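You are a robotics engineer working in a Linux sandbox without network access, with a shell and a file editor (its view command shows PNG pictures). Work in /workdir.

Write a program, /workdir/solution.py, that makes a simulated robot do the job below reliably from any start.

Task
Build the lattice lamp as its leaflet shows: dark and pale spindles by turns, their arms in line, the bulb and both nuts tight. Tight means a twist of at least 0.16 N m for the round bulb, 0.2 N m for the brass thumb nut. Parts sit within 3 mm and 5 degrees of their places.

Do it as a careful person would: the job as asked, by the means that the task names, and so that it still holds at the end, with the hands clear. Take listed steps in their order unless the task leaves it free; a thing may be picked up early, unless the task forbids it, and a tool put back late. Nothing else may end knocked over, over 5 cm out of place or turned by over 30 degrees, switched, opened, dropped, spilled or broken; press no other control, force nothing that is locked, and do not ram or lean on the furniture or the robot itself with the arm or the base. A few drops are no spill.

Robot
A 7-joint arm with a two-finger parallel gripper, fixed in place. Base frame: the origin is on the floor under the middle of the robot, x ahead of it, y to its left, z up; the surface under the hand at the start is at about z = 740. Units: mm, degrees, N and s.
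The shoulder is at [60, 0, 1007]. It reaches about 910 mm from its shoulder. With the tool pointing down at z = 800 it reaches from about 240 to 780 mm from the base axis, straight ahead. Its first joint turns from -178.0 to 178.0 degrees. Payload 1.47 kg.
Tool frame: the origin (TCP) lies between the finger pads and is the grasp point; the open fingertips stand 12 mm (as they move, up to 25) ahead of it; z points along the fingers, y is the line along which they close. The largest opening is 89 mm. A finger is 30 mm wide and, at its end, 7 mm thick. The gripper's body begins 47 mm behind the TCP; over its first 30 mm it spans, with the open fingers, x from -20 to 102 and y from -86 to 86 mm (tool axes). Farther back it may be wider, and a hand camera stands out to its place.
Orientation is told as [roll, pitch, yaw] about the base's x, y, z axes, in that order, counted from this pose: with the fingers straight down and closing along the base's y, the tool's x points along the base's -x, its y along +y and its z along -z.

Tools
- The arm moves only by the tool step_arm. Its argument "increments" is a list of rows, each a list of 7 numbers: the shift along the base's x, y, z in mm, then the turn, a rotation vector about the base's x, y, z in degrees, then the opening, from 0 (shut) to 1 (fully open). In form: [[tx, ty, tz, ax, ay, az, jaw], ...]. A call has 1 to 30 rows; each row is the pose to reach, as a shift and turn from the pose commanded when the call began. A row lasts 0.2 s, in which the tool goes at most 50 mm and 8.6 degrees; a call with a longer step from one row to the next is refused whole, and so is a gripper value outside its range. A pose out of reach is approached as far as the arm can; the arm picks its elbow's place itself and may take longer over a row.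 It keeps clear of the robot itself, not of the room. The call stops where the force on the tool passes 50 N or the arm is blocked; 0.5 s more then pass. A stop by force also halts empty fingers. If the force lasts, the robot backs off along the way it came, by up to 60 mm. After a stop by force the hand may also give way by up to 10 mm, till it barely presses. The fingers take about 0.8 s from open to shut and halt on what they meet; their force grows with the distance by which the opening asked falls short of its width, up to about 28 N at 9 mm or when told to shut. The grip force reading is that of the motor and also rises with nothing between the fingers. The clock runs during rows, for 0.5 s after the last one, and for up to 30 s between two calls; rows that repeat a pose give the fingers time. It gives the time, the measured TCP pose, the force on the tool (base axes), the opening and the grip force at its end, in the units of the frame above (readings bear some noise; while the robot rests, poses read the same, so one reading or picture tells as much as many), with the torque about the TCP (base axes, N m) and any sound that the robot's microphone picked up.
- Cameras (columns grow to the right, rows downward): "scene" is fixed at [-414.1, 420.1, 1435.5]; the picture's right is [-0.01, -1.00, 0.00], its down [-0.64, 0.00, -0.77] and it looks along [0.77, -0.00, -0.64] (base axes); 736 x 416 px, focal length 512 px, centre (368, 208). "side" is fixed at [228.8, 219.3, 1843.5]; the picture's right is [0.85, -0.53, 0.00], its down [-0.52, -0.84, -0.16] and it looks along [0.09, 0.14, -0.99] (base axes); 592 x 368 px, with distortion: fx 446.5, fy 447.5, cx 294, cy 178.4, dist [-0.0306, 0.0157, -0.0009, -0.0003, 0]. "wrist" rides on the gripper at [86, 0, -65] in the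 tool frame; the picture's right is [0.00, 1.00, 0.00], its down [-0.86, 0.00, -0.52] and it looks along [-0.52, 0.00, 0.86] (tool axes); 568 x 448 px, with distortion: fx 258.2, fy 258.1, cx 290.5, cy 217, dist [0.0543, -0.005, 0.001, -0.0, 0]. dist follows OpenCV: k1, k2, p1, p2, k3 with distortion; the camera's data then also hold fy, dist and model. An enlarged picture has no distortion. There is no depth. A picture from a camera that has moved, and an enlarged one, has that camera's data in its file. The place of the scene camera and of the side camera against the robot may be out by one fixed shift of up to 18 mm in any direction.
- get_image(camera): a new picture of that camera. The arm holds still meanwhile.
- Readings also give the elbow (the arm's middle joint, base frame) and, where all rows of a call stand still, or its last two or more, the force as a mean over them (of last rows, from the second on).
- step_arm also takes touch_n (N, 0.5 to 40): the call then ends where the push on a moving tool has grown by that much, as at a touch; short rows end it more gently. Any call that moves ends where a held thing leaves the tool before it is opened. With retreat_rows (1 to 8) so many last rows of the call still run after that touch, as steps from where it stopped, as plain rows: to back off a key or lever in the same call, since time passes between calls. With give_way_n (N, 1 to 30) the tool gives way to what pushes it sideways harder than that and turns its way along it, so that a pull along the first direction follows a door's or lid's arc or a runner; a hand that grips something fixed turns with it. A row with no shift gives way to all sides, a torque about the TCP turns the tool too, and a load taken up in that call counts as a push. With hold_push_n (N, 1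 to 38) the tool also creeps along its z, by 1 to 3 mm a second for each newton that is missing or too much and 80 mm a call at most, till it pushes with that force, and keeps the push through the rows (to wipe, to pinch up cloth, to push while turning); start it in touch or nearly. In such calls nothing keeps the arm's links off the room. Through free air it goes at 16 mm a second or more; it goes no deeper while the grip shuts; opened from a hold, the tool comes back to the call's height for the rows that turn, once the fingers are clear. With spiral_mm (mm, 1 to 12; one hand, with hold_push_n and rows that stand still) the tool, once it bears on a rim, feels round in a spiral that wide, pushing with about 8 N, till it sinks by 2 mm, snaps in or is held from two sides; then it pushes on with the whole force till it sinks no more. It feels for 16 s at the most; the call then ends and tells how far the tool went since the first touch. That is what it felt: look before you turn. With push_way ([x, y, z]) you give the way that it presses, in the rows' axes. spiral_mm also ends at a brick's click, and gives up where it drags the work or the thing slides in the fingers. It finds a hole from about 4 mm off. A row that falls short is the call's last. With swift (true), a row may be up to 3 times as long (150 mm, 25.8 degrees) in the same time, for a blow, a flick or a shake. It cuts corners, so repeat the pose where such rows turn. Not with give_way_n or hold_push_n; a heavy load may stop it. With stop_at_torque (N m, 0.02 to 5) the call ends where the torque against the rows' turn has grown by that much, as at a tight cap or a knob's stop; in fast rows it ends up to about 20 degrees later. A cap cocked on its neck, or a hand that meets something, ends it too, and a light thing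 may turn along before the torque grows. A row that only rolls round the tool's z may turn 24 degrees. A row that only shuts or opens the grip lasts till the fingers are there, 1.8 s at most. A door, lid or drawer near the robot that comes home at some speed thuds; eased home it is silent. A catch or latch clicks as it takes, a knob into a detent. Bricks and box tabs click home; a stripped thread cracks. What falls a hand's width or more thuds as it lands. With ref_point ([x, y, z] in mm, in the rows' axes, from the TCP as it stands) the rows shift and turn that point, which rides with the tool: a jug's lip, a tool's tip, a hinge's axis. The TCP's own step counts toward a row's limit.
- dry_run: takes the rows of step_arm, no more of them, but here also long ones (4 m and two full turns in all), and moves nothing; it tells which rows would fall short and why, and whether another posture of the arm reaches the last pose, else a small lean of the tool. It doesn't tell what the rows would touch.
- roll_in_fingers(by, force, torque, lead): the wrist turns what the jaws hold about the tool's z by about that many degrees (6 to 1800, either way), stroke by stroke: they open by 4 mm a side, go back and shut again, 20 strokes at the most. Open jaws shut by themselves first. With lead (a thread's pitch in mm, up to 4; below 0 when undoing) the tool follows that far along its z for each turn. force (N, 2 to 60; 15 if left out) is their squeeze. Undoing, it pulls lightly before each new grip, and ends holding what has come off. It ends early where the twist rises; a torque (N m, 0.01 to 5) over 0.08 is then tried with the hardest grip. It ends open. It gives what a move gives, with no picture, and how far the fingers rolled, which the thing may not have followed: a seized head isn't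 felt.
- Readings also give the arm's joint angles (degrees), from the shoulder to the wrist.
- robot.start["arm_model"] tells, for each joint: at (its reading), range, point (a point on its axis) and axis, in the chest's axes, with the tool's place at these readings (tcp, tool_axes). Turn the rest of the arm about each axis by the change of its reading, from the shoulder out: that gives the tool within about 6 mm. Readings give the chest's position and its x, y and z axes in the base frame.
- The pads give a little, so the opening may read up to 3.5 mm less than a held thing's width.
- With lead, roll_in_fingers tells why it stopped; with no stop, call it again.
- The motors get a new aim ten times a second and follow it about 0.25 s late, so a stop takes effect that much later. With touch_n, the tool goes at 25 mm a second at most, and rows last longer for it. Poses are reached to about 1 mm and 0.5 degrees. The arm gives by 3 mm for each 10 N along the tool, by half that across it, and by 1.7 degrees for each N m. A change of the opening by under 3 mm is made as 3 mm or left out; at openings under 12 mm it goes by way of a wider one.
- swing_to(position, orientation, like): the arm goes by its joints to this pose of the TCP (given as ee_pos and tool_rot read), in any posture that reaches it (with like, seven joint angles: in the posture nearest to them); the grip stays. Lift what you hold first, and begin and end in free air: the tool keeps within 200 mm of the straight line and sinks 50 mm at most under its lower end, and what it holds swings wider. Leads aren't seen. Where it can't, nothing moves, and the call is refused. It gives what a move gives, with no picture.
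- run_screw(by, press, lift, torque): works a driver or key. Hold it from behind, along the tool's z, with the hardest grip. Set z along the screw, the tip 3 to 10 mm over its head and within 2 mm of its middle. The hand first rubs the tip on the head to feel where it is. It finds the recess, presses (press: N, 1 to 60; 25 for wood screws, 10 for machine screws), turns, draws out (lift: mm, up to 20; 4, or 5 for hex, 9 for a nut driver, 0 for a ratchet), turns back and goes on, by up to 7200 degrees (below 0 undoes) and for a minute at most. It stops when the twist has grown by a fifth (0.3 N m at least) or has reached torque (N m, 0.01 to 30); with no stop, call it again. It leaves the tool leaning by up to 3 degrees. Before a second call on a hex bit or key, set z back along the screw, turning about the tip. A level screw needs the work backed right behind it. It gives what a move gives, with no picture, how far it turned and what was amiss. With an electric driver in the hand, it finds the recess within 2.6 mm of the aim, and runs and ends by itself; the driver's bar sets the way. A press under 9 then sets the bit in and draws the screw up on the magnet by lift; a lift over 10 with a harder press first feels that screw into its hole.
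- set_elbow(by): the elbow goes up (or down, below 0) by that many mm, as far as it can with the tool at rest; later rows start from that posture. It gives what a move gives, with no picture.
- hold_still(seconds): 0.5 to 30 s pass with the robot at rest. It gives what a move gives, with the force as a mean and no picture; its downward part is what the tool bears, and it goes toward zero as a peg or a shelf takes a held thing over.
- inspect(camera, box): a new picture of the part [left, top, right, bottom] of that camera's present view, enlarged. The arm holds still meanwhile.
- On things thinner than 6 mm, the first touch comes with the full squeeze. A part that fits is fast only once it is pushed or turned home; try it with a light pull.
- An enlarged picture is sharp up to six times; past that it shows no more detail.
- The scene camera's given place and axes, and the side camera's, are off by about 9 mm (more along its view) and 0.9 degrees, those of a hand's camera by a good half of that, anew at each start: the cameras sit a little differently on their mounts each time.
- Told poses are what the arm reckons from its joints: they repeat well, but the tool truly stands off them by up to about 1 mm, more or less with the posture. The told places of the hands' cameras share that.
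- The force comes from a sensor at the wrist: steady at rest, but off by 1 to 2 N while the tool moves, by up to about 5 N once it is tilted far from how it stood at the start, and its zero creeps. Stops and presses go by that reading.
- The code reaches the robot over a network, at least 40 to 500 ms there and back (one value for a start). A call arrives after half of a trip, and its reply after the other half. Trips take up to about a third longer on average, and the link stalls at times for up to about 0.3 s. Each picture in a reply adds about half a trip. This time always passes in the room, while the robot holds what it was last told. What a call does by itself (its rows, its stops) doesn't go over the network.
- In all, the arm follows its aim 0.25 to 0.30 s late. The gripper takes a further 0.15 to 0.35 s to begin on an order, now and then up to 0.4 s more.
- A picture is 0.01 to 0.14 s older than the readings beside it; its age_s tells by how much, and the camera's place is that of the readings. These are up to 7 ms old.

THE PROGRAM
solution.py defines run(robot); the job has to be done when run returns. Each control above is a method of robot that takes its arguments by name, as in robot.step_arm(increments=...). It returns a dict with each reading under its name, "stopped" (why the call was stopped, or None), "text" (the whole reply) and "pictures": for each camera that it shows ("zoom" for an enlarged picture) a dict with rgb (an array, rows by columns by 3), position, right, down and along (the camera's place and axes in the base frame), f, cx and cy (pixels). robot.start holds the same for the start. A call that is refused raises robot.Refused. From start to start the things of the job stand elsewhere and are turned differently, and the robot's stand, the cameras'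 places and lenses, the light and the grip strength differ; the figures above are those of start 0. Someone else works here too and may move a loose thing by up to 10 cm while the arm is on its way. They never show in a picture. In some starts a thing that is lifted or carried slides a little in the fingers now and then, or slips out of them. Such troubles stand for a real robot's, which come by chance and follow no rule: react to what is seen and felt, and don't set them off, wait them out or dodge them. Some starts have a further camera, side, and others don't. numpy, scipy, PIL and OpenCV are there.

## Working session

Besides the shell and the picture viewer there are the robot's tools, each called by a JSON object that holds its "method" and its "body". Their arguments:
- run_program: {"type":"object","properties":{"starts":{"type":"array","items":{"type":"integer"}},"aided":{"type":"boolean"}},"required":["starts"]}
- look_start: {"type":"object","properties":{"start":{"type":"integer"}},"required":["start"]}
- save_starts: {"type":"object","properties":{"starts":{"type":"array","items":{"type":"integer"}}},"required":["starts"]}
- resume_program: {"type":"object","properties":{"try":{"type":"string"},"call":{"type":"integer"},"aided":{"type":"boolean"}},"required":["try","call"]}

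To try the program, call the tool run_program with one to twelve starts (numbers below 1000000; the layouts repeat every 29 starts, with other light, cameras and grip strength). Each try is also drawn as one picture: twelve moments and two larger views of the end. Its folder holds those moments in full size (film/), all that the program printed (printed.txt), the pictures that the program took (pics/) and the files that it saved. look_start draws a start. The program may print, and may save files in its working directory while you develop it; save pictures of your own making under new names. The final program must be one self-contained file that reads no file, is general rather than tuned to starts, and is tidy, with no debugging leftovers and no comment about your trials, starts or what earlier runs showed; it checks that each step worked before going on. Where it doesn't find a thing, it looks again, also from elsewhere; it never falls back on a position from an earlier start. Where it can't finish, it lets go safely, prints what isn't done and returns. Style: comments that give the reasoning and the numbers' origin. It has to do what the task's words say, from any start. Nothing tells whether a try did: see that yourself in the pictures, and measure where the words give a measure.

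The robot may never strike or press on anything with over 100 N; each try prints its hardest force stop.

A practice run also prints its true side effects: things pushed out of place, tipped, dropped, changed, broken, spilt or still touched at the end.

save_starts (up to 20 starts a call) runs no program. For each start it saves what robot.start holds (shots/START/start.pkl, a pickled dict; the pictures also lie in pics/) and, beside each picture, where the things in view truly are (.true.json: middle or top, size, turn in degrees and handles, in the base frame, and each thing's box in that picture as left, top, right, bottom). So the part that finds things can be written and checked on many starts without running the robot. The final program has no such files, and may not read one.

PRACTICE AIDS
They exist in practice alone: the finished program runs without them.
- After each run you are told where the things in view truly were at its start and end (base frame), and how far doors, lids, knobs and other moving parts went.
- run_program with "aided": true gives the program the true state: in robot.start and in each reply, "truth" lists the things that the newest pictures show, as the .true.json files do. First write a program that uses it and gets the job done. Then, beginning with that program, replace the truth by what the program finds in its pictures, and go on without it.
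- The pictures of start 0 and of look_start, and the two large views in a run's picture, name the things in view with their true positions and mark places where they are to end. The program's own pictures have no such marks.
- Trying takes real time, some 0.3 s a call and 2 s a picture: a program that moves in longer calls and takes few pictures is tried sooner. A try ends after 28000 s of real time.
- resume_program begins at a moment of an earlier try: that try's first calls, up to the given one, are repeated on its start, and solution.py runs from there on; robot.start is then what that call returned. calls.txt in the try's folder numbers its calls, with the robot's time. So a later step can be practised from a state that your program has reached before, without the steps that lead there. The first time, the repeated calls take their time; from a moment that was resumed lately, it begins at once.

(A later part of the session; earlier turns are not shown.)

```bash
cd /workdir; cat src/40_search.py src/45_grips.py
```

```text
# ---------------------------------------------------------------------------
# Finding things: colours that agree across many pictures give guesses, edges decide.
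# ---------------------------------------------------------------------------
class Mosaic:
    """The pictures' colours, projected onto level planes and averaged."""
    CELL = 3.

    def __init__(self, views, middle, reach):
        self.views = [(view, view.unhidden()) for view in views]
        self.corner = np.asarray(middle[:2]) - reach
        self.count = int(2 * reach / self.CELL)
        self.layers = {}

    def places(self, rows, columns):
        return self.corner + self.CELL * np.stack([columns, rows], -1)

    def cells_in(self, corners):
        cells = ((np.asarray(corners)[:, :2] - self.corner) / self.CELL).astype(np.int32)
        return cv2.fillConvexPoly(np.zeros((self.count,) * 2, np.uint8), cv2.convexHull(cells), 1) > 0

    def layer(self, colour, height):
        """The chance of the colour in each cell at this height over the table."""
        height = 6 * round(height / 6)
        if (colour, height) not in self.layers:
            total = np.zeros((self.count, self.count, 2), np.float32)
            for view, mask in self.views:
                back = inverse(view.pose)
                plane = np.c_[self.CELL * back[:3, :2], apply(back, [*self.corner, TABLE + height])]
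                lens = np.array([[view.f, 0, view.middle[0]], [0, view.f, view.middle[1]], [0, 0, 1]])
                # Slanting rays count less, and those near the horizon not at all.
                ys, xs = np.ogrid[:mask.shape[0], :mask.shape[1]]
                x, y = np.float32((xs - view.middle[0]) / view.f), np.float32((ys - view.middle[1]) / view.f)
                down = -view.pose[2, :3].astype(np.float32)
                weight = mask * np.maximum((down[0] * x + down[1] * y + down[2]) / np.sqrt(1 + x * x + y * y) - .35, 0)
                total += cv2.warpPerspective(np.dstack([view.colour(colour) * weight, weight]), lens @ plane,
                                             total.shape[:2], flags=cv2.INTER_LINEAR | cv2.WARP_INVERSE_MAP)
            self.layers[colour, height] = np.pad(total[..., 0] / (total[..., 1] + .05), 90)
        return self.layers[colour, height]

    def mean(self, colour, P):
        """For each cell, the colour's mean over points given from that cell of the table."""
        total = np.zeros((self.count, self.count), np.float32)
        for x, y, z in P:
            row, column = 90 + round(y / self.CELL), 90 + round(x / self.CELL)
            total += self.layer(colour, z)[row:row + self.count, column:column + self.count]
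        return total / len(P)

    def guesses(self, kind, attitudes, allowed):
        """The likeliest poses: the thing's colours are there, and its main colour is not beside it."""
        main = SHAPES[kind].solids[0].colour
        best, which = np.zeros(allowed.shape, np.float32), np.zeros(allowed.shape, int)
        for k, attitude in enumerate(attitudes):
            inside, beside = probes(SHAPES[kind], attitude)
            score = sum((1. if colour == main else .4) * self.mean(colour, P) for colour, P in inside.items())
            score -= .8 * self.mean(main, beside)
            which[score > best] = k
            best = np.maximum(best, score)
        best *= allowed
        apart = 2 * int(SHAPES[kind].radius / 12) + 5
        peaks = np.argwhere((best == ndimage.maximum_filter(best, apart)) & (best > min(.3, .6 * best.max())))
        peaks = sorted(map(tuple, peaks), key=lambda cell: -best[cell])
        return [(shift(*self.places(*cell), TABLE) @ attitudes[which[cell]], best[cell]) for cell in peaks]


def probes(shape, pose):
    """Points well inside each material of a shape, and points level with the main one's beside it."""
    step = np.clip(shape.radius / 6, 6., 30.)
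    inside = {}
    for solid in shape.solids:
        core = np.maximum(solid.half - 3., 0.) * ([0, 0, 1] if isinstance(solid, Lathe) else 1)
        P = np.stack(np.meshgrid(*[spaced(-h, h, step) for h in core]), -1).reshape(-1, 3)
        if isinstance(solid, Box) and solid.half[2] < 12:
            P[:, 2] = solid.half[2]
        inside.setdefault(solid.colour, []).append(apply(pose @ solid.at, P))
    main = shape.solids[0]
    start, ways = inside[main.colour][0], circle(1., 0., 1.)[0]
    walk = start[:, None, None] + ways[:, None] * np.arange(4., 36., 3.)[:, None]
    sides = ConvexHull(apply(pose @ main.at, main.skin(step))[:, :2]).equations
    out = (walk[..., :2] @ sides[:, :2].T + sides[:, 2]).max(axis=-1) > 4.5
    beside = np.take_along_axis(walk, out.argmax(axis=2)[..., None, None], 2)[out.any(axis=2)][:, 0]
    return {colour: thinned(np.vstack(P), step) for colour, P in inside.items()}, thinned(beside, 1.5 * step)


def resting(kind):
    """Ways in which a thing may rest; each is a list of poses about its centre's place on the table."""
    def lying(lean, height, turns=360):
        return [shift(z=height) @ turn('z', yaw) @ turn('y', lean) @ shift(*-SHAPES[kind].centre) @ roll
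                for yaw in range(0, turns, 15)]

    roll = turn('z', 90) if 'spindle' in kind else np.eye(4)        # a lying spindle has its arms level
    if 'spindle' in kind:
        return [[shift(z=5)], lying(90, 9, 180) + lying(72, 20) + lying(90, 29, 180)]
    if kind == 'post':
        return [[shift(z=5)], lying(90, 12, 180) + lying(74, 20) + lying(60, 26) + lying(90, 31, 180)]
    if kind == 'bulb':
        return [[shift(z=HOLDER_FLOOR)], lying(70, 18)]
    if kind == 'nut':
        return [[np.eye(4)], lying(90, 13) + lying(132, 10.5)]
    return [[turn('z', yaw) @ shift(*-SHAPES[kind].centre[:2])
             for yaw in range(0, 360 if kind in ('plinth', 'leaflet') else 180, 4)]]


def laid_flat(thing):
    """For a thing that lies about flat on the table, the pose in which it lies quite flat."""
    lean, height, leeway = (70.4, 17.9, 12.) if thing.kind == 'bulb' else (90., thing.shape.solids[0].half[0], 6.)
    rise = TABLE + height - thing.centre[2]
    if abs(thing.lean - lean) < leeway and abs(rise) < leeway * 2 / 3:
        return moved(thing, np.r_[0, 0, rise, unit(np.cross(UP, thing.pose[:3, 2])) * np.radians(lean - thing.lean)])
    return None


def nearest_views(views, thing, count=7):
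    """The pictures that show most of the thing, and from nearest."""
    marks = apply(thing.pose, thing.shape.skin[::max(1, len(thing.shape.skin) // 20)])
    worth = [view.clear(marks, ()).mean() * view.f / np.linalg.norm(view.pose[:3, 3] - thing.centre) for view in views]
    return [views[k] for k in np.argsort(worth)[::-1][:count] if worth[k] > 0]


def overlap(a, b):
    """Whether two things reach into each other, further than a tenon into its hole."""
    if np.linalg.norm(a.centre - b.centre) > a.shape.radius + b.shape.radius:
        return False
    return any((q.shape.distance(apply(inverse(q.pose) @ p.pose, p.shape.skin)) < 0).mean() > .2
               for p, q in ((a, b), (b, a)))


LEVEL = doubt([8, 8, .3, .1, .1, 6])        # for a thing that rests on something level
FREE = doubt([6, 6, 4, 12, 12, 12])
THERE = .39     # from several sides, a thing shows over half of its edges and an empty place under 0.3


class Table:
    """What is known of the things on the table."""

    def __init__(self, camera):
        self.camera = camera
        self.things = []
        self.plinth = None
        self.outline = None
        self.rejected = []      # what the last search took for a missing thing, but could not bear out
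        self.refuted = []       # what a close look showed not to be there

    def all(self, kind):
        return [thing for thing in self.things if thing.kind == kind]

    def loose(self, kind):
        return [thing for thing in self.all(kind) if not thing.place]

    def missing(self, kind):
        return KIT[kind] - len(self.all(kind))

    def others(self, *these):
        return [thing for thing in self.things if thing not in these]

    def landmarks(self, *but):
        """The things whose edges are plain and whose poses are well known."""
        return [thing for thing in self.others(*but) if thing.kind not in ('panel', 'stand', 'holder', 'leaflet')]

    def over_plinth(self, point, margin=0.):
        return (np.abs(apply(inverse(self.plinth.pose), point)[:2]) < self.plinth.shape.solids[0].half[:2] + margin).all()

    def hints(self, kinds):
        """A few spots, well apart, where a missing thing of these kinds may be."""
        spots = []
        for thing in self.rejected:
            if thing.kind in kinds and self.missing(thing.kind) and not any(overlap(thing, other) for other in self.things):
                spots += [thing.centre] * all(np.linalg.norm(thing.centre - spot) > 80. for spot in spots)
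        return spots[:3]

    def find_plinth(self, views, middle):
        """The plinth is the largest dark thing; seen from several sides it also shows how the camera sits."""
        self.camera.balance(views)
        mosaic = Mosaic(views, middle, 700.)
        tried = []
        for pose, _ in mosaic.guesses('plinth', resting('plinth')[0], np.ones((mosaic.count,) * 2))[:3]:
            for flip in (0, 180):
                self.camera.error, plinth = np.eye(4), Thing('plinth', pose @ turn('z', flip))
                near = nearest_views(views, plinth, 14)
                self.camera.calibrate([(plinth, near, (), doubt([20, 20, .5, .05, .05, 6]))],
                                      np.repeat([14, 10, 7, 5, 3, 2, 1], 3))
                tried.append((match(plinth, near, ())[0], self.camera.error, plinth))
            if max(trial[0] for trial in tried) > .6:
                break
        score, self.camera.error, plinth = max(tried, key=lambda trial: trial[0], default=(0, np.eye(4), None))
        self.plinth = plinth if score > .45 else None
        return score

    def calibrate(self, views, finger_views):
        """The fingers fix where the camera sits, things far apart on the table fix where it points."""
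        sightings = [(thing, nearest_views(views, thing, 14), self.others(thing), doubt([20, 20, .5, .05, .05, 6]))
                     for thing in self.things if thing.kind in ('plinth', 'middle rail', 'top rail', 'rack')]
        self.camera.calibrate(sightings + finger_sightings(finger_views), (2, 2, 1.5, 1.5, 1, 1, .7, .5, .4, .3))

    def on_top(self, points):
        """How far inside the table's edge the points are."""
        return np.array([cv2.pointPolygonTest(self.outline, (float(x), float(y)), True) for x, y in points[:, :2]])

    def seat(self, thing):
        """Put an upright thing down on what is under it, or into the hole there."""
        height = 0.
        for base in self.things:
            x, y, _ = apply(inverse(base.pose), thing.pose[:3, 3])
            half = base.shape.solids[0].half
            if base.kind in ('rack', 'pegs', 'holder', 'plinth') and abs(x) < half[0] and abs(y) < half[1]:
                height = 2 * half[2]
                if base.kind == 'rack' and 'spindle' in thing.kind:
                    height -= TENON
        height = {'panel': STAND_FLOOR, 'bulb': HOLDER_FLOOR}.get(thing.kind, height)      # these stand in a groove or hole only
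        thing.pose = shift(*thing.pose[:2, 3], TABLE + height) @ turn('z', bearing(thing.pose[:3, 0]))

    def settle(self, thing, views, reach, leans=()):
        """Fit a thing whose place is known to within the reach; tells how well its edges then agree."""
        others, views = self.others(thing), nearest_views(views, thing)
        upright = thing.lean < 20
        turns = (0,) if upright else (-10, 0, 10)
        if upright and 'spindle' in thing.kind:
            turns = range(0, 180, 15)
        elif thing.shape.radius > 100 and reach > 10:
            turns = range(-12, 13, 3)
        if upright:
            self.seat(thing)
        poses = [moved(thing, np.radians([0, 0, 0, 0, 0, yaw])) for yaw in turns]
        poses += [shift(*thing.centre[:2], TABLE) @ pose for pose in leans
                  if abs(unit(pose[:2, 2]) @ unit(thing.pose[:2, 2])) > .95]
        best_of(thing, poses, grid(reach, max(1.5, reach / 7)), views, others, max(1.2, reach / 7))
        if upright:
            self.seat(thing)
        slacks = (6, 4) * (reach > 10) + (3, 2, 1.5, 1, .7, .5)
        fit(thing, views, others, LEVEL if upright and thing.kind != 'panel' else FREE, slacks)
        if laid_flat(thing) is not None:
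            thing.pose = laid_flat(thing)
            fit(thing, views, others, LEVEL, (1.5, 1., .7, .5))
        share, count = match(thing, views, others)
        return share * min(count / 90., 1.)     # a few edges may agree by chance

    def find_arms(self, spindle, views, gain=0.):
        """Turn a standing spindle so that most of its edges are borne out, if that gains such a share of them."""
        others = self.others(spindle)
        trials = [Thing(spindle.kind, spindle.pose @ turn('z', yaw)) for yaw in range(0, 180, 10)]
        scores = [evidence(trial, views, others) for trial in trials]
        scores[0] += gain * match(spindle, views, others)[1]
        spindle.pose = trials[np.argmax(scores)].pose
        fit(spindle, views, others, LEVEL, (1., .7, .5, .4, .3))

    def find_lean(self, panel, views):
        """A groove lets the panel lean by 3.5 degrees either way, and a fit may take one face's edges for the other's."""
        others, foot = self.others(panel), shift(*panel.pose[:3, 3]) @ turn('z', bearing(panel.pose[:3, 0]))
        trials = [Thing('panel', foot @ turn('x', lean)) for lean in (-3.5, -1.7, 0., 1.7, 3.5)]
        for trial in trials:
            fit(trial, views, others, FREE, (2., 1.5, 1., .7, .4, .3))
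        panel.pose = max(trials, key=lambda trial: match(trial, views, others)[0]).pose

    def find_edge(self, mosaic):
        """The table is the rectangle round the larger patches of its colour."""
        top = ndimage.binary_opening(mosaic.layer('table', 0)[90:-90, 90:-90] > .7, iterations=4)
        labels = ndimage.label(top)[0]
        areas = np.bincount(labels[top])
        cells = np.argwhere(np.isin(labels, np.flatnonzero(areas > .1 * areas.max())))
        self.outline = cv2.boxPoints(cv2.minAreaRect(mosaic.places(*cells.T).astype(np.float32)))

    def credible(self, thing, edges, score, close):
        """Real things score over 0.05 from afar and show half of their edges from close by."""
        if not self.missing(thing.kind) or any(overlap(thing, other) for other in self.things):
            return False
        doubted = any(other.kind == thing.kind and overlap(thing, other) for other in self.refuted)
        return score > .05 and (edges > .5 if close else not doubted)

    def recognise(self, views, middle, reach):
        """Look within the reach of a point for whatever of the kit is not known."""
        mosaic = Mosaic(views, middle, reach)
        if self.outline is None:
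            self.find_edge(mosaic)
        self.rejected = []
        for kinds in (('leaflet', 'top rail', 'middle rail', 'rack', 'pegs'), ('panel', 'holder'),
                      ('bulb', 'nut', 'post', 'dark spindle', 'pale spindle')):
            trials = [trial for kind in kinds if self.missing(kind) for trial in self.trials(kind, mosaic, views)]
            for score, edges, thing in sorted(trials, key=lambda trial: -trial[0]):
                if self.credible(thing, edges, score, reach < 300.):
                    if 'spindle' in thing.kind and thing.lean < 20:
                        self.find_arms(thing, nearest_views(views, thing))
                    self.things.append(thing)
                else:
                    self.rejected.append(thing)
        # What the panel and the bulb stand in is largely hidden by them.
        for kind, base, turns in (('panel', 'stand', [0]), ('bulb', 'holder', range(0, 180, 6))):
            for thing in self.all(kind):
                known = [other for other in self.all(base) if np.linalg.norm((other.pose - thing.pose)[:2, 3]) < 15.]
                if thing.lean < 20 and not known and not self.over_plinth(thing.centre):
                    under = Thing(base, shift(*thing.pose[:2, 3], TABLE) @ turn('z', bearing(thing.pose[:3, 0])))
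                    best_of(under, [under.pose @ turn('z', yaw) for yaw in turns], np.zeros((1, 3)),
                            nearest_views(views, under), self.things, 2.)
                    self.things = self.others(*self.all(base)) + [under]

    def trials(self, kind, mosaic, views):
        """Things of this kind where its colours are, each with a score from its colours and edges."""
        allowed = ndimage.binary_dilation(mosaic.cells_in(self.outline), iterations=3)
        allowed &= np.linalg.norm(mosaic.places(*np.indices(allowed.shape)), axis=-1) < 1020.      # the arm's reach
        for leaflet in self.all('leaflet'):     # its drawings would pass for parts, its corners for the bulb
            rim = 35 * (kind == 'bulb')
            allowed &= ~mosaic.cells_in(apply(leaflet.pose, [[x, y, 0] for x in (-210 - rim, 210 + rim) for y in (-rim, 400)]))
        for attitudes in resting(kind):
            guesses = ((Thing(kind, pose), colour) for pose, colour in mosaic.guesses(kind, attitudes, allowed))
            free = (guess for guess in guesses if not any(overlap(guess[0], other) for other in self.things))
            for thing, colour in itertools.islice(free, 2 * KIT[kind] + 2):
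                reach = {'leaflet': 36., 'panel': 28.}.get(kind, 6.)
                edges = self.settle(thing, views, reach, attitudes if thing.lean > 20 else ())
                yield edges * edges * colour, edges, thing

    def review(self, views, middle, reach):
        """Forget the loose things that are gone from their places, and look for all that is missing."""
        gone = []
        for thing in self.others(self.plinth):
            if not thing.place and thing.kind in KIT and np.linalg.norm((thing.centre - middle)[:2]) < reach:
                share, count = match(thing, nearest_views(views, thing), self.others(thing))
                gone += [thing] * bool(count > 60 and share < THERE)
        self.things = self.others(*gone)
        self.recognise(views, middle, reach + 100.)
        for thing in gone:      # what is only in the way is safer kept than forgotten
            self.things += [thing] * (thing.kind not in PARTS and self.missing(thing.kind) > 0)

    def follow_plinth(self, views):
        """Fit the plinth anew, and look for it in its surroundings if it has been moved."""
        plinth, near = self.plinth, nearest_views(views, self.plinth, 10)
        if self.refit(plinth, near, LEVEL, (4, 3, 2, 1, .7, .5))[0] > .45:
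            return
        mosaic = Mosaic(views, plinth.centre, 300.)
        for pose, _ in mosaic.guesses('plinth', resting('plinth')[0], np.ones((mosaic.count,) * 2))[:2]:
            found = Thing('plinth', pose @ turn('z', 180. * (pose[:3, 0] @ plinth.pose[:3, 0] < 0)))
            fit(found, near, (), doubt([20, 20, .3, .1, .1, 6]), np.repeat([14, 10, 7, 5, 3, 2, 1], 2))
            if match(found, near, ())[0] > match(plinth, near, ())[0] + .1:
                self.move(plinth, found.pose)

    def move(self, base, pose):
        """What is built on the plinth goes with it."""
        change = pose @ inverse(base.pose)
        for thing in self.things:
            if thing is base or base is self.plinth and thing.place:
                thing.pose = change @ thing.pose

    def refit(self, base, views, stiffness, slacks=(2., 1.2, .7, .4, .3)):
        """Fit the plinth or a thing that carries others; tells how well its edges then agree."""
        near, afield, others = Thing(base.kind, base.pose), Thing(base.kind, base.pose), self.others(base)
        best_of(afield, [base.pose], grid(4., 1.), views, others, .8)
        for seen in (near, afield):
            fit(seen, views, others, stiffness, slacks)
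        # A search may gain 20 edge points by chance; one that undoes a wrong fit gains 60.
        self.move(base, (afield if evidence(afield, views, others) > evidence(near, views, others) + 32. else near).pose)
        return match(base, views, others)


# ---------------------------------------------------------------------------
# Ways to hold the parts, and the room that the hand needs.
# ---------------------------------------------------------------------------
def hand_pose(place, heading, tilt=0.):
    """Tool pose with the camera's side toward the heading; a positive tilt lowers that side."""
    return shift(*place) @ turn('z', heading) @ turn('y', tilt) @ turn('x', 180.)


class Grip:
    """The tool's pose in a part's frame.

    The point lies on the pads, 'depth' behind the tips and 'aside' toward the camera.  A final grip
    is one that the part may be built in with; the others only serve to stand it up within reach."""

    def __init__(self, point, width, depth, tilt, heading=0., aside=0., cost=0., final=True, skew=0.):
        self.tool = (shift(*point) @ turn('x', skew) @ hand_pose((0, 0, 0), heading, tilt)
                     @ shift(-aside, 0., depth - fingertip(width)))
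        self.point, self.width, self.tilt, self.final = point, width, tilt, final
        # The opening before and after.  The panel has little room in its slot, and needs more where the hand leans across it.
        self.gap = width + (10. if width > 6 else 4. if final else 16.)
        self.cost = cost + (tilt / 40.) ** 2 * .5 + abs(aside) / 16.


@functools.lru_cache(None)
def grips(kind):
    if 'spindle' in kind:
        # Flat on the block the pads fix the arms' line; on the top bead and collar they leave the heading free.
        found = [Grip((0, 0, 40), 17.5, 10, tilt) for tilt in range(-50, 51, 10)]
        found += [Grip((0, 0, 40), 17.5, 4, tilt, cost=.4) for tilt in range(-20, 21, 10)]
        found += [Grip((0, 0, 60), 16.6, 6, tilt, heading, np.clip(tilt / 3.5, -9, 9), .5, False)
                  for tilt in (-45, -30, -15, 15, 30, 45) for heading in range(30, 151, 15)]
        found += [Grip((0, 0, 64), 16.6, 4, tilt, 90, -np.sign(tilt) * aside, 1., False)
                  for tilt, aside in ((60, 8), (-60, 8), (75, 6), (-75, 6), (90, 0), (-90, 0))]
    elif kind == 'post':
        found = [Grip((0, 0, 44), 23.6, 16, tilt) for tilt in range(-60, 61, 10)]
        found += [Grip((0, 0, 51), 23.6, 6, tilt, aside=-np.sign(tilt) * 8, cost=.5) for tilt in (-75, -60, -45, 45, 60, 75)]
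    elif kind == 'bulb':
        # At a tilt near -53 the globe hides the cap from the camera.
        found = [Grip((0, 0, BULB_WAIST), 44.8, 12, tilt, cost=2.5 * (abs(tilt + 53) < 25), final=tilt == 0)
                 for tilt in range(-120, 121, 12)]
        found += [Grip((0, 0, BULB_WAIST), 44.8, 8, tilt, cost=3., final=False, skew=skew)
                  for tilt in range(-135, 136, 15) for skew in (-28, 28)]
    elif kind == 'nut':
        found = [Grip((0, 0, 7), 26., 4.5, tilt, cost=1.5 * abs(tilt)) for tilt in (0, -1.5, 1.5, -3, 3)]
        found += [Grip((0, 0, 9), 26., 3, tilt, aside=np.sign(tilt) * 8, final=False) for tilt in (-30, 30)]
        found += [Grip((0, 0, 9), 26., 3, side * tilt, final=False) for tilt in (66, 72, 114, 120) for side in (1, -1)]
    elif kind == 'panel':
        # Behind the top rail the fingers only have room upright, between the crest and a nut.  There the
        # camera stands out beyond the panel's end and sees its foot.
        found = [Grip((70, 0, 143.5), 3., 6, 0)]
        found += [Grip((x, 0, 138), 3., 11, tilt, cost=abs(x - 30) / 150, final=False)
                  for x in (-76, -40, 0, 40, 76) for tilt in range(-75, 76, 15)]
    else:
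        found = [Grip((x, 0, 3 + 16 * np.sin(np.radians(abs(tilt)))), 28., 0, tilt, cost=abs(x) / 30)
                 for x in range(-60, 61, 15) for tilt in range(-30, 31, 15)]
    body = hand_points(0)[1]
    return [grip for grip in found if SHAPES[kind].distance(apply(grip.tool, body)).min() > 5.]


@functools.lru_cache(None)
def symmetries(kind):
    """The moves after which a part looks and fits as before."""
    turns = [turn('z', angle) for angle in range(0, 360, 15 if kind in ('post', 'bulb', 'nut') else 180)]
    if kind == 'post' or 'spindle' in kind:
        middle = shift(*SHAPES[kind].centre)
        turns += [middle @ turn('y', 180.) @ inverse(middle) @ T for T in turns]
    return np.array(turns)


@functools.lru_cache(None)
def hand_points(opening):
    """Points on the fingers, and on the rest of the hand up to the wrist, in the tool's frame."""
    wrist = Lathe([(50, -295), (50, -185)])
    return tuple(thinned(np.vstack([apply(solid.at, solid.skin(step)) for solid in solids]), .8 * step)
                 for solids, step in ((finger_boxes(opening), 4.5), (HAND_BODY + [wrist], 8.)))


class Relief:
    """The height of whatever stands on the table, widened by a few margins.

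    Nothing is taken to be hollow underneath, so a pose that is clear can be left straight up."""
    CELL = 1.25
    MARGINS = (2., 4., 8., 15.)

    def __init__(self, things):
        P = np.vstack([apply(thing.pose, thing.shape.skin) for thing in things])
        self.corner = P[:, :2].min(axis=0) - 30.
        cells = ((P[:, :2] - self.corner) / self.CELL).astype(int)
        heights = np.zeros(cells.max(axis=0) + 24, np.int16)
        np.maximum.at(heights, tuple(cells.T), np.round(10 * (P[:, 2] - TABLE)).astype(np.int16))
        self.maps = [cv2.dilate(heights, cv2.getStructuringElement(cv2.MORPH_ELLIPSE, (2 * round(m / self.CELL) + 1,) * 2))
                     for m in self.MARGINS]

    def room(self, poses, points):
        """For each pose, the widest margin that the points keep; 0 where they touch."""
        poses = np.asarray(poses, np.float32)
        room = np.zeros(len(poses))
        for first in range(0, len(poses), 200):
            T = poses[first:first + 200]
            x, y, z = (T[:, :3, :3] @ points.T.astype(np.float32) + T[:, :3, 3:]).transpose(1, 0, 2)
            rows, columns = (np.clip((v - np.float32(c)) / self.CELL, 0, n - 1).astype(np.int32)
                             for v, c, n in zip((x, y), self.corner, self.maps[0].shape))
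            cells = rows * self.maps[0].shape[1] + columns
            for margin, heights in zip(self.MARGINS, self.maps):
                over = (z - heights.ravel()[cells] / np.float32(10)).min(axis=1) - TABLE
                room[first:first + 200][over > margin / 2] = margin
        return room

    def crowding(self, poses, points):
        """A cost for each pose that grows as its margin shrinks."""
        room = self.room(poses, points)
        return np.where(room > 0, 6. / np.maximum(room, 1.) - .4, np.inf)
```

```bash
cd /workdir; cat src/60_plan.py src/20_models.py
```

```text
# ---------------------------------------------------------------------------
# Choosing grips and ways.
# ---------------------------------------------------------------------------
class Hitch(Exception):
    """A step did not go as expected, at the hand or else at the given spot."""

    def __init__(self, text, spot=None):
        super().__init__(text)
        self.spot = spot


REGRASP = 4.    # the cost of standing a part up and taking it anew
CEILING = TABLE + 440.      # from here the held panel clears the finished lamp
Plan = collections.namedtuple('Plan', 'cost thing grip source goal base final')
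Way = collections.namedtuple('Way', 'cost legs')


class Planner:
    """Rates tool poses by the arm's reach and the hand's room."""

    def __init__(self, arm, table):
        self.arm, self.table = arm, table
        self.failures = collections.Counter()       # added costs of the grips that went wrong on a thing

    def costs(self, relief, tools, gap, rise):
        """For tool poses that are come to from so far above."""
        cost = np.maximum(self.arm.strain(tools), self.arm.strain(shift(z=rise) @ tools))
        fingers, body = hand_points(round(gap) - 2)
        wrist, forearm = self.arm.posture(tools)[:2]
        ball = np.vstack([circle(70., -20., 25.)[0], circle(45., -60., 25.)[0]])
        at_wrist = np.tile(np.eye(4), (len(tools), 1, 1))
        at_wrist[:, :3, 3] = wrist
        for poses, points, weight in ((tools, fingers, .5), (tools, body, 1.5), (at_wrist, ball, 1.5)):
            open_ = np.isfinite(cost)
            cost[open_] += weight * relief.crowding(poses[open_], points)
        return cost

    def turning(self, tools):
        """Of poses that are much alike, the one with the least turn from the hand's present pose wins."""
        return .06 * (3 - (tools[..., :3, :3] * self.arm.pose[:3, :3]).sum(axis=(-1, -2)))

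    def rate(self, relief, kind, pose, options, rise, skews=(0.,)):
        """For each grip its least cost on a part at this pose, and the part's pose as the grip would have it.

        That is one of its symmetric poses, or one that is a little skew: the pads square a loose part."""
        pivots = [shift(*grip.point) if kind == 'panel' else grip.tool @ shift(z=fingertip(grip.width)) for grip in options]
        holds = np.array([[pivot @ turn('x', skew) @ inverse(pivot) @ grip.tool for skew in skews]
                          for grip, pivot in zip(options, pivots)])
        tools = ((pose @ symmetries(kind))[:, None] @ holds[:, None]).reshape(len(options), -1, 4, 4)
        cost = self.costs(relief, tools.reshape(-1, 4, 4), max(grip.gap for grip in options), rise)
        cost = cost.reshape(len(options), -1) + np.where(tools[..., 2, 2] < -.2, 0., np.inf)
        cost += .5 * (np.degrees(np.arccos(np.clip(-tools[..., 2, 2], -1, 1))) / 50.) ** 2
        cost += self.turning(tools) + np.resize(np.abs(skews) / 2., cost.shape[1])
        return cost.min(axis=1), np.array([T[k] @ inverse(grip.tool) for T, k, grip in zip(tools, cost.argmin(axis=1), options)])

    def easiest(self, tools, gap, ends=None):
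        """The index of the best one among these poses of the empty hand, if any has room.

        At their ends, where given, only the hand's body needs room: the fingers may reach in under a rail."""
        relief, tools = Relief(self.table.things), np.array(tools)
        cost = self.costs(relief, tools, gap, 0.) + self.turning(tools)
        if ends:
            cost += relief.crowding(ends, hand_points(0)[1]) + self.arm.strain(np.array(ends))
        return cost.argmin() if np.isfinite(cost.min()) else None

    def has_room(self, thing, tool, gap):
        relief = Relief(self.table.others(thing))
        return all(relief.room([tool], points)[0] > 0 for points in hand_points(round(gap) - 4))

    def stations(self, thing, relief, bare=False):
        """Places where a part can be stood up and taken anew, each with a cost, its base and a list of poses."""
        table, holes = self.table, []
        if 'spindle' in thing.kind:
            holes = [(rack, apply(rack.pose, [x, 0, 20 - TENON])) for rack in table.all('rack') for x in RACK_HOLES]
        elif thing.kind == 'bulb':
            holes = [(holder, apply(holder.pose, [0, 0, HOLDER_FLOOR])) for holder in table.all('holder')]
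        elif thing.kind == 'panel' and not bare:
            return [(0., stand, [stand.pose @ shift(z=STAND_FLOOR)]) for stand in table.all('stand')]
        holes = [(base, p) for base, p in holes if not bare
                 and all(other.shape.distance(apply(inverse(other.pose), p + 18 * UP)) > 12 for other in table.others(thing, base))]
        spots = grid(700., 35.) + [*self.arm.shoulder[:2], TABLE]
        spots = spots[table.on_top(spots) > thing.shape.radius + 40]
        ring = np.vstack([circle(r, 9., 12.)[0] for r in spaced(0., min(thing.shape.solids[0].half[0], 25.) + 25, 12.)])
        spots = [(None, p) for p in spots[relief.room([shift(*p) for p in spots], ring) >= 15]]

        def handy(place):
            return (abs(np.linalg.norm((place[1] - self.arm.shoulder)[:2]) - 470)
                    + .3 * np.linalg.norm(place[1] - thing.centre))

        def fitting(base, p):
            if thing.kind == 'bulb' and not base:
                return [shift(*p) @ attitude for attitude in resting('bulb')[1][::2]]
            if thing.kind == 'nut' and thing.lean > 45:
                # The fingers can't turn a lying nut upright on the table; within 50 degrees of that it falls onto its foot.
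                lean = 36. if thing.lean < 110 else 85.
                return [shift(*p + 13. * np.sin(np.radians(lean)) * UP) @ turn('z', yaw) @ turn('y', lean)
                        for yaw in range(0, 360, 30)]
            turns = range(0, 180, 15) if len(symmetries(thing.kind)) < 24 else (0,)
            poses = np.array([shift(*p) @ turn('z', yaw) for yaw in turns])
            if thing.shape.radius > 100:
                poses = poses[relief.room(shift(z=9.) @ poses, thing.shape.skin) >= 15]
            return list(poses)

        # On the bare table a spindle stands on a tenon 7 mm across and the bulb only lies, so holes go first.
        found = []
        for extra, places in ((0., holes), (4. * thing.kind.endswith(('spindle', 'bulb')), spots)):
            stations = ((extra, base, fitting(base, p)) for base, p in sorted(places, key=handy))
            found += itertools.islice((station for station in stations if station[2]), 3)
        return found

    def plan(self, thing, goal, base, rise, begun=None):
        """The best way to get the thing to the goal: at once, or else first to a station.

        A grip that is begun is kept against what one step of margin can cost."""
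        relief = Relief(self.table.others(thing))
        options = grips(thing.kind)
        own = np.array([grip.cost + self.failures[thing, grip] - 2.5 * (grip is begun) for grip in options])
        # A panel far out is only reached by a hand that leans across it.  That tips its stand, so it is held inexactly.
        skews = np.arange(-30., 31., 5.) if thing.kind == 'panel' else (0., 5., -5.)
        take, sources = self.rate(relief, thing.kind, thing.pose, options, 50., skews)
        tipped = (thing.kind == 'panel') & (sources[:, 2, 2] < np.cos(np.radians(5.)))
        put, goals = np.full(len(options), np.inf), np.zeros_like(sources)
        final = np.flatnonzero([grip.final for grip in options])
        put[final], goals[final] = self.rate(relief, thing.kind, goal, [options[k] for k in final], rise)
        direct = np.where(tipped, np.inf, own + take + put)
        k = direct.argmin()
        best = Plan(direct[k], thing, options[k], sources[k], goals[k], base, True)
        first, second = (np.argsort(own + cost)[:count] for cost, count in ((take, 10), (put, 4)))
        least = REGRASP + (own + take).min() + (own + put).min()
        for extra, station, poses in self.stations(thing, relief, thing.kind == 'panel') if least < best.cost else ():
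            for pose in poses if least + extra < best.cost else ():
                via, places = self.rate(relief, thing.kind, pose, [options[k] for k in np.r_[first, second]], 50.)
                down, on = (own + take)[first] + via[:len(first)], (own + put)[second] + via[len(first):]
                onward = (own + put).min() if thing.kind == 'nut' and thing.lean > 45 else on.min()
                cost, k = REGRASP + extra + down.min() + onward, first[down.argmin()]
                if cost < best.cost:
                    best = Plan(cost, thing, options[k], sources[k], places[down.argmin()], station, False)
        return best

    def aside(self, thing, grip, bare):
        """The best way to stand the held part down, if wished on the bare table."""
        relief, plans = Relief(self.table.others(thing)), []
        for extra, station, poses in self.stations(thing, relief, bare):
            for pose in poses:
                cost, goal = self.rate(relief, thing.kind, pose, [grip], 50.)
                plans.append(Plan(extra + cost[0], thing, grip, None, goal[0], station, False))
        return min(plans, key=lambda plan: plan.cost, default=None)

    def footing(self, panel, holds):
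        """A pose on the bare table in which the panel can be held by each of these grips."""
        relief = Relief(self.table.others(panel))
        poses = np.array([pose @ flip for _, _, station in self.stations(panel, relief, True)
                          for pose in station for flip in symmetries('panel')])
        cost = sum(self.costs(relief, poses @ grip.tool, grip.gap, 50.) for grip in holds)
        return poses[(cost + self.turning(poses @ holds[0].tool)).argmin()]

    def vantages(self, spot, distance, count):
        """Tool poses from which the camera looks down at a spot on a slant, from sides far apart."""
        sides = np.arange(0., 360., 15.)
        eyes = [shift(*spot) @ turn('z', side) @ turn('y', slant) @ shift(z=distance) @ turn('x', 180.) @ turn('z', roll)
                for side in sides for slant in (45., 35.) for roll in range(0, 360, 30)]
        tools = np.array(eyes) @ inverse(self.arm.camera.mount)
        cost = self.costs(Relief(self.table.things), tools, FULL_OPENING, 0.) + 2 * (1 + tools[:, 2, 2])
        cost, tools = cost.reshape(len(sides), -1), tools.reshape(len(sides), -1, 4, 4)
        chosen, least = [], cost.min(axis=1)
        while len(chosen) < count and np.isfinite(least.min()):
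            chosen.append(least.argmin())
            apart = np.abs(wrap(sides - sides[chosen[-1]]))
            least = least + np.where(apart < 20, np.inf, 60. / np.maximum(apart, 1.))
        outward = bearing(spot - self.arm.shoulder)
        return [tools[k, cost[k].argmin()] for k in sorted(chosen, key=lambda k: (sides[k] - outward) % 360)]

    def within_reach(self, poses):
        """The poses, drawn toward the first joint where they are too far out."""
        poses = np.array(poses)
        for _ in range(80):
            far = self.arm.posture(poses)[2] > SPAN
            poses[far, :2, 3] -= 3. * unit(poses[far, :2, 3] - self.arm.shoulder[:2])
        return list(poses)

    def way(self, target, held=None):
        """Legs from here to the target; each lists its poses, and whether the way to them is narrow."""
        arm, relief = self.arm, Relief(self.table.others(held))
        points = np.vstack(hand_points(round(arm.opening)))
        if held:
            points = np.vstack([points, thinned(apply(inverse(arm.pose) @ held.pose, held.shape.skin), 4.)])

        def at(height, pose):
            return pose if height is None else shift(z=height - pose[2, 3]) @ pose

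        def rated(start, *legs):
            legs = [self.within_reach(leg) for leg in legs[:-1]] + [self.within_reach(legs[-1])[:-1] + legs[-1][-1:]]
            poses = [start] + sum(legs, [])
            rows = [np.minimum(relief.crowding(arm.line(p, q, 11.), points), 6.) for p, q in zip(poses, poses[1:])]
            narrow = (row.max() > 1. for row in rows)
            return Way(sum((row + 2. * row ** 3).sum() for row in rows), [list(zip(leg, narrow)) for leg in legs])

        def overhead(end):
            """Up, round the first joint and down; a longer way clears any small part that may have been moved into it."""
            far = np.linalg.norm((end - arm.pose)[:2, 3]) > 60.
            floor = far * (TABLE + 100. - min((points @ T[2, :3]).min() for T in (arm.pose, end)))
            ways, level = [], max(arm.pose[2, 3], end[2, 3], floor)
            direct = [None] * bool(min(arm.pose[2, 3], end[2, 3]) > floor)
            for height in direct + list(np.arange(level, max(level + 1, CEILING), 20.)):
                a, b = at(height, arm.pose), at(height, end)
                cost, legs = rated(arm.pose, arm.line(arm.pose, a), arm.arc(a, b), arm.line(b, end))
                ways.append(Way(cost + .1 * len(ways), legs))
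                if cost < .1:
                    break
            return min(ways, key=lambda way: way.cost)

        def low():
            """The lower and slower a part is carried, the less far it bounces and rolls should it slip."""
            poses = np.array([arm.pose] + arm.arc(arm.pose, target, 20.))
            heights = TABLE + 100. - (points @ poses[:, 2, :3].T).min(axis=0)
            heights[[0, -1]] = np.maximum(heights, poses[:, 2, 3])[[0, -1]]
            for _ in range(20):
                heights += 15. * (relief.room(list(map(at, heights, poses)), points) < relief.MARGINS[-1])
            apart = np.abs(np.subtract.outer(*[np.arange(len(poses))] * 2))
            poses = list(map(at, (heights - 30. * np.maximum(apart - 1, 0)).max(axis=1), poses))
            return rated(arm.pose, arm.line(arm.pose, poses[0]), poses[1:], arm.line(poses[-1], target))

        best = overhead(target)
        if held and held.kind != 'panel' and np.linalg.norm((target - arm.pose)[:2, 3]) > 60.:
            way = low()
            best = way if way.cost < best.cost + 2. else best
        if best.cost < 12. or arm.posture(at(CEILING, target))[2] < SPAN:
            return best.legs
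        # The arm can't reach high enough to come straight down, and is least exact when stretched out.
        # So a level stretch from one side is tried.
        best = best._replace(cost=best.cost + 5.)
        gates = [at(height, target @ turn('z', angle) @ shift(230.) @ turn('z', -angle))
                 for height in np.arange(target[2, 3], CEILING, 30.) for angle in range(0, 360, 30)]
        endings = [(rated(gate, arm.line(gate, at(gate[2, 3], target)), arm.line(at(gate[2, 3], target), target)), gate)
                   for gate in gates if arm.posture(gate)[2] < SPAN]
        for ending, gate in sorted(endings, key=lambda pair: pair[0].cost)[:3]:
            approach = overhead(gate)
            best = min(best, Way(approach.cost + ending.cost, approach.legs + ending.legs), key=lambda way: way.cost)
        return best.legs


# ---------------------------------------------------------------------------
# The kit and the hand, as measured in enlarged pictures.  A thing's origin is the middle of
# its foot, with z up as it stands and x along its length.
# ---------------------------------------------------------------------------
TABLE = 740.
ROW, PITCH, ROD_X, ROD_TOP = -42.5, 36., 103., 210.     # the lattice, in the plinth's frame
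BAR_TOP, POST_LENGTH, TENON = 42., 62., 9.
SLOT_Y, SLOT_FLOOR, SLOT_TOP, STAND_FLOOR = -14.5, 24., 40.6, 12.
SOCKET_Y, SOCKET_TOP, HOLDER_FLOOR, BULB_WAIST = 40., 72.5, 5.4, 56.6
RACK_HOLES, PEGS = (-96, -48, 0, 48, 96), (-87, -29, 29, 87)


def mirrored(half, middle):
    return [(r, middle - z) for r, z in half[::-1]] + [(r, middle + z) for r, z in half]


def block(length, width, low, high, colour, x=0., y=0.):
    return Box((x - length / 2, x + length / 2), (y - width / 2, y + width / 2), (low, high), colour=colour)


def spindle(colour):
    half = [(6.65, 7.6), (4.8, 11.2), (7.6, 16.35), (8.1, 19.25), (6.25, 22.6), (4.1, 26.3), (8.4, 27.8), (8.4, 31),
            (4.95, 31), (4.95, 38.2), (3.75, 40)]
    arm = [(3.75, 8.75), (3.3, 11.1), (4.9, 13.7), (4.9, 15), (2.9, 17.4)]
    return Shape(Lathe(mirrored(half, 40), colour=colour), block(17.5, 17.5, 32.4, 47.6, colour),
                 *[Lathe(arm, shift(z=40) @ turn('y', side), colour) for side in (90, -90)])


def rail(height, *more):
    return Shape(block(240, 28, 0, height, 'dark'), *[Rim(5.4, shift(x, 0, height)) for x in (ROD_X, -ROD_X)], *more)


SHAPES = {
    'plinth': Shape(
        block(269, 144.4, 0, 22, 'dark'), block(240, 28, 22, BAR_TOP, 'dark', y=ROW),
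        *[block(196.4, 3.7, 22, SLOT_TOP, 'dark', y=SLOT_Y + side) for side in (5.1, -5.1)],
        *[Rim(5.5, shift(k * PITCH, ROW, BAR_TOP)) for k in range(-2, 3)],
        *[Lathe([(3.8, BAR_TOP), (3.8, ROD_TOP - 2), (2.7, ROD_TOP)], shift(x, ROW), 'brass') for x in (ROD_X, -ROD_X)],
        Lathe([(19.9, 22), (19.9, 24), (12.9, 30), (12.9, SOCKET_TOP)], shift(0, SOCKET_Y), 'brass'),
        Rim(8.6, shift(0, SOCKET_Y, SOCKET_TOP))),
    'dark spindle': spindle('dark'),
    'pale spindle': spindle('pale'),
    'post': Shape(
        Lathe(mirrored([(11.95, 1), (11.25, 3.1), (9.5, 5.05), (10.55, 8.5), (11.6, 13), (10.3, 17.45), (9, 20.95),
                        (11.9, 24), (11.9, 31)], 31), colour='dark'),
        Rim(5.5, shift(z=62)), Rim(5.5, turn('x', 180))),
    'nut': Shape(Lathe([(11.6, 0), (13, 1.5), (13, 13.6), (3, 24.7)], colour='brass')),
    'middle rail': rail(20, *[Rim(6, shift(k * PITCH, 0, 20)) for k in range(-2, 3)]),
    'top rail': rail(16, *[block(length, 10.3, low, high, 'pale', x=24 * k) for k in range(-2, 3)
                           for length, low, high in ((22, 16, 22.6), (14, 22.6, 29), (5, 29, 35))]),
    'bulb': Shape(Lathe([(2.8, 0), (5.3, 2), (6.1, 4), (6.8, 4), (6.8, 19), (8.25, 19), (13.6, 33), (21.1, 45.2),
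                         (22.8, BULB_WAIST), (18.9, 68.4), (8.3, 76.8)], colour='white')),
    'panel': Shape(block(179.6, 3, 0, 149.5, 'amber')),
    'stand': Shape(block(200, 60, 0, STAND_FLOOR, 'beech'), *[block(200, 7, STAND_FLOOR, 34, 'beech', y=y) for y in (7, -7)]),
    'holder': Shape(block(70, 60, 0, 21, 'beech'), Rim(7.4, shift(z=21))),
    'rack': Shape(block(250, 60, 0, 20, 'beech'), *[Rim(5.5, shift(x, 0, 20)) for x in RACK_HOLES]),
    'pegs': Shape(block(230, 59, 0, 12, 'beech'), *[Lathe([(3, 12), (3, 30)], shift(x), 'beech') for x in PEGS]),
    'leaflet': Shape(Box((-210, 210), (0, 3), (0, 297), turn('x', -28), 'white')),
}
PARTS = {'top rail': 1, 'middle rail': 1, 'panel': 1, 'bulb': 1, 'nut': 2, 'post': 4, 'dark spindle': 5, 'pale spindle': 5}
KIT = {'leaflet': 1, 'rack': 2, 'pegs': 1, 'holder': 1, **PARTS}


def fingertip(opening):
    """How far the tips stand ahead of the TCP: they swing on 55 mm links."""
    return np.sqrt(55. ** 2 - (opening / 2 - 9.) ** 2) - 30.


def finger_boxes(opening, grown=0.):
    """Blade, its backing, its hinge and the slanting outer link of both fingers."""
    face, tip = opening / 2, fingertip(opening)
    sizes = [(16, 0, 7, 0, 41), (9, 7, 14, 9, 41), (15, 4, 19, 39, 72), (9, 19, 28, 46, 75),
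             (9, 28, 39, 53, 85), (9, 39, 44, 57 + opening / 9, 90), (9, 44, 56 - opening / 8, 58 + opening / 4, 90)]
    return [Box((-x - grown, x + grown), sorted((side * (face + inner - grown / 2), side * (face + outer + grown))),
                (tip - back - grown, tip - front + grown))
            for x, inner, outer, front, back in sizes for side in (1, -1)]


def finger_outline(opening):
    """The straight stretches of the fingers' outline, as (x, out from the pad, back from the tip)."""
    ends = [((17.15, 6.65, 3), (17.15, 6.65, 11)), ((15.3, 2.5, .85), (15.3, 6.5, .85)),
            ((-13.95, 0, 5), (-13.95, 0, 35)), ((-11, 0, 1), (11, 0, 1)), ((7.5, 10.5, 10.35), (7.5, 13, 10.35))]
    return Lines([[(x, side * (opening / 2 + y), fingertip(opening) - z) for x, y, z in pair]
                  for pair in ends for side in (1, -1)])


HAND_BODY = [
    Box((-25, 31), (-52, 52), (-84, -47)), Box((-32, 35), (-51, 51), (-120, -84)),
    Box((-38, 38), (-54, 50), (-185, -120)), Box((-58, -30), (-18, 18), (-121, -81)),
    Box((-14, 14), (-15, 15), (-33, -5), shift(86, 0, -65) @ turn('y', -31)),       # the camera
    Box((-75, -10), (-7, 7), (-30, -14), shift(86, 0, -65) @ turn('y', -31)),       # its stalk
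]


@functools.lru_cache(None)
def finger_screen(opening):
    """What of the hand may hide things from its camera."""
    return Shape(*finger_boxes(opening, 1.2), HAND_BODY[0])
```

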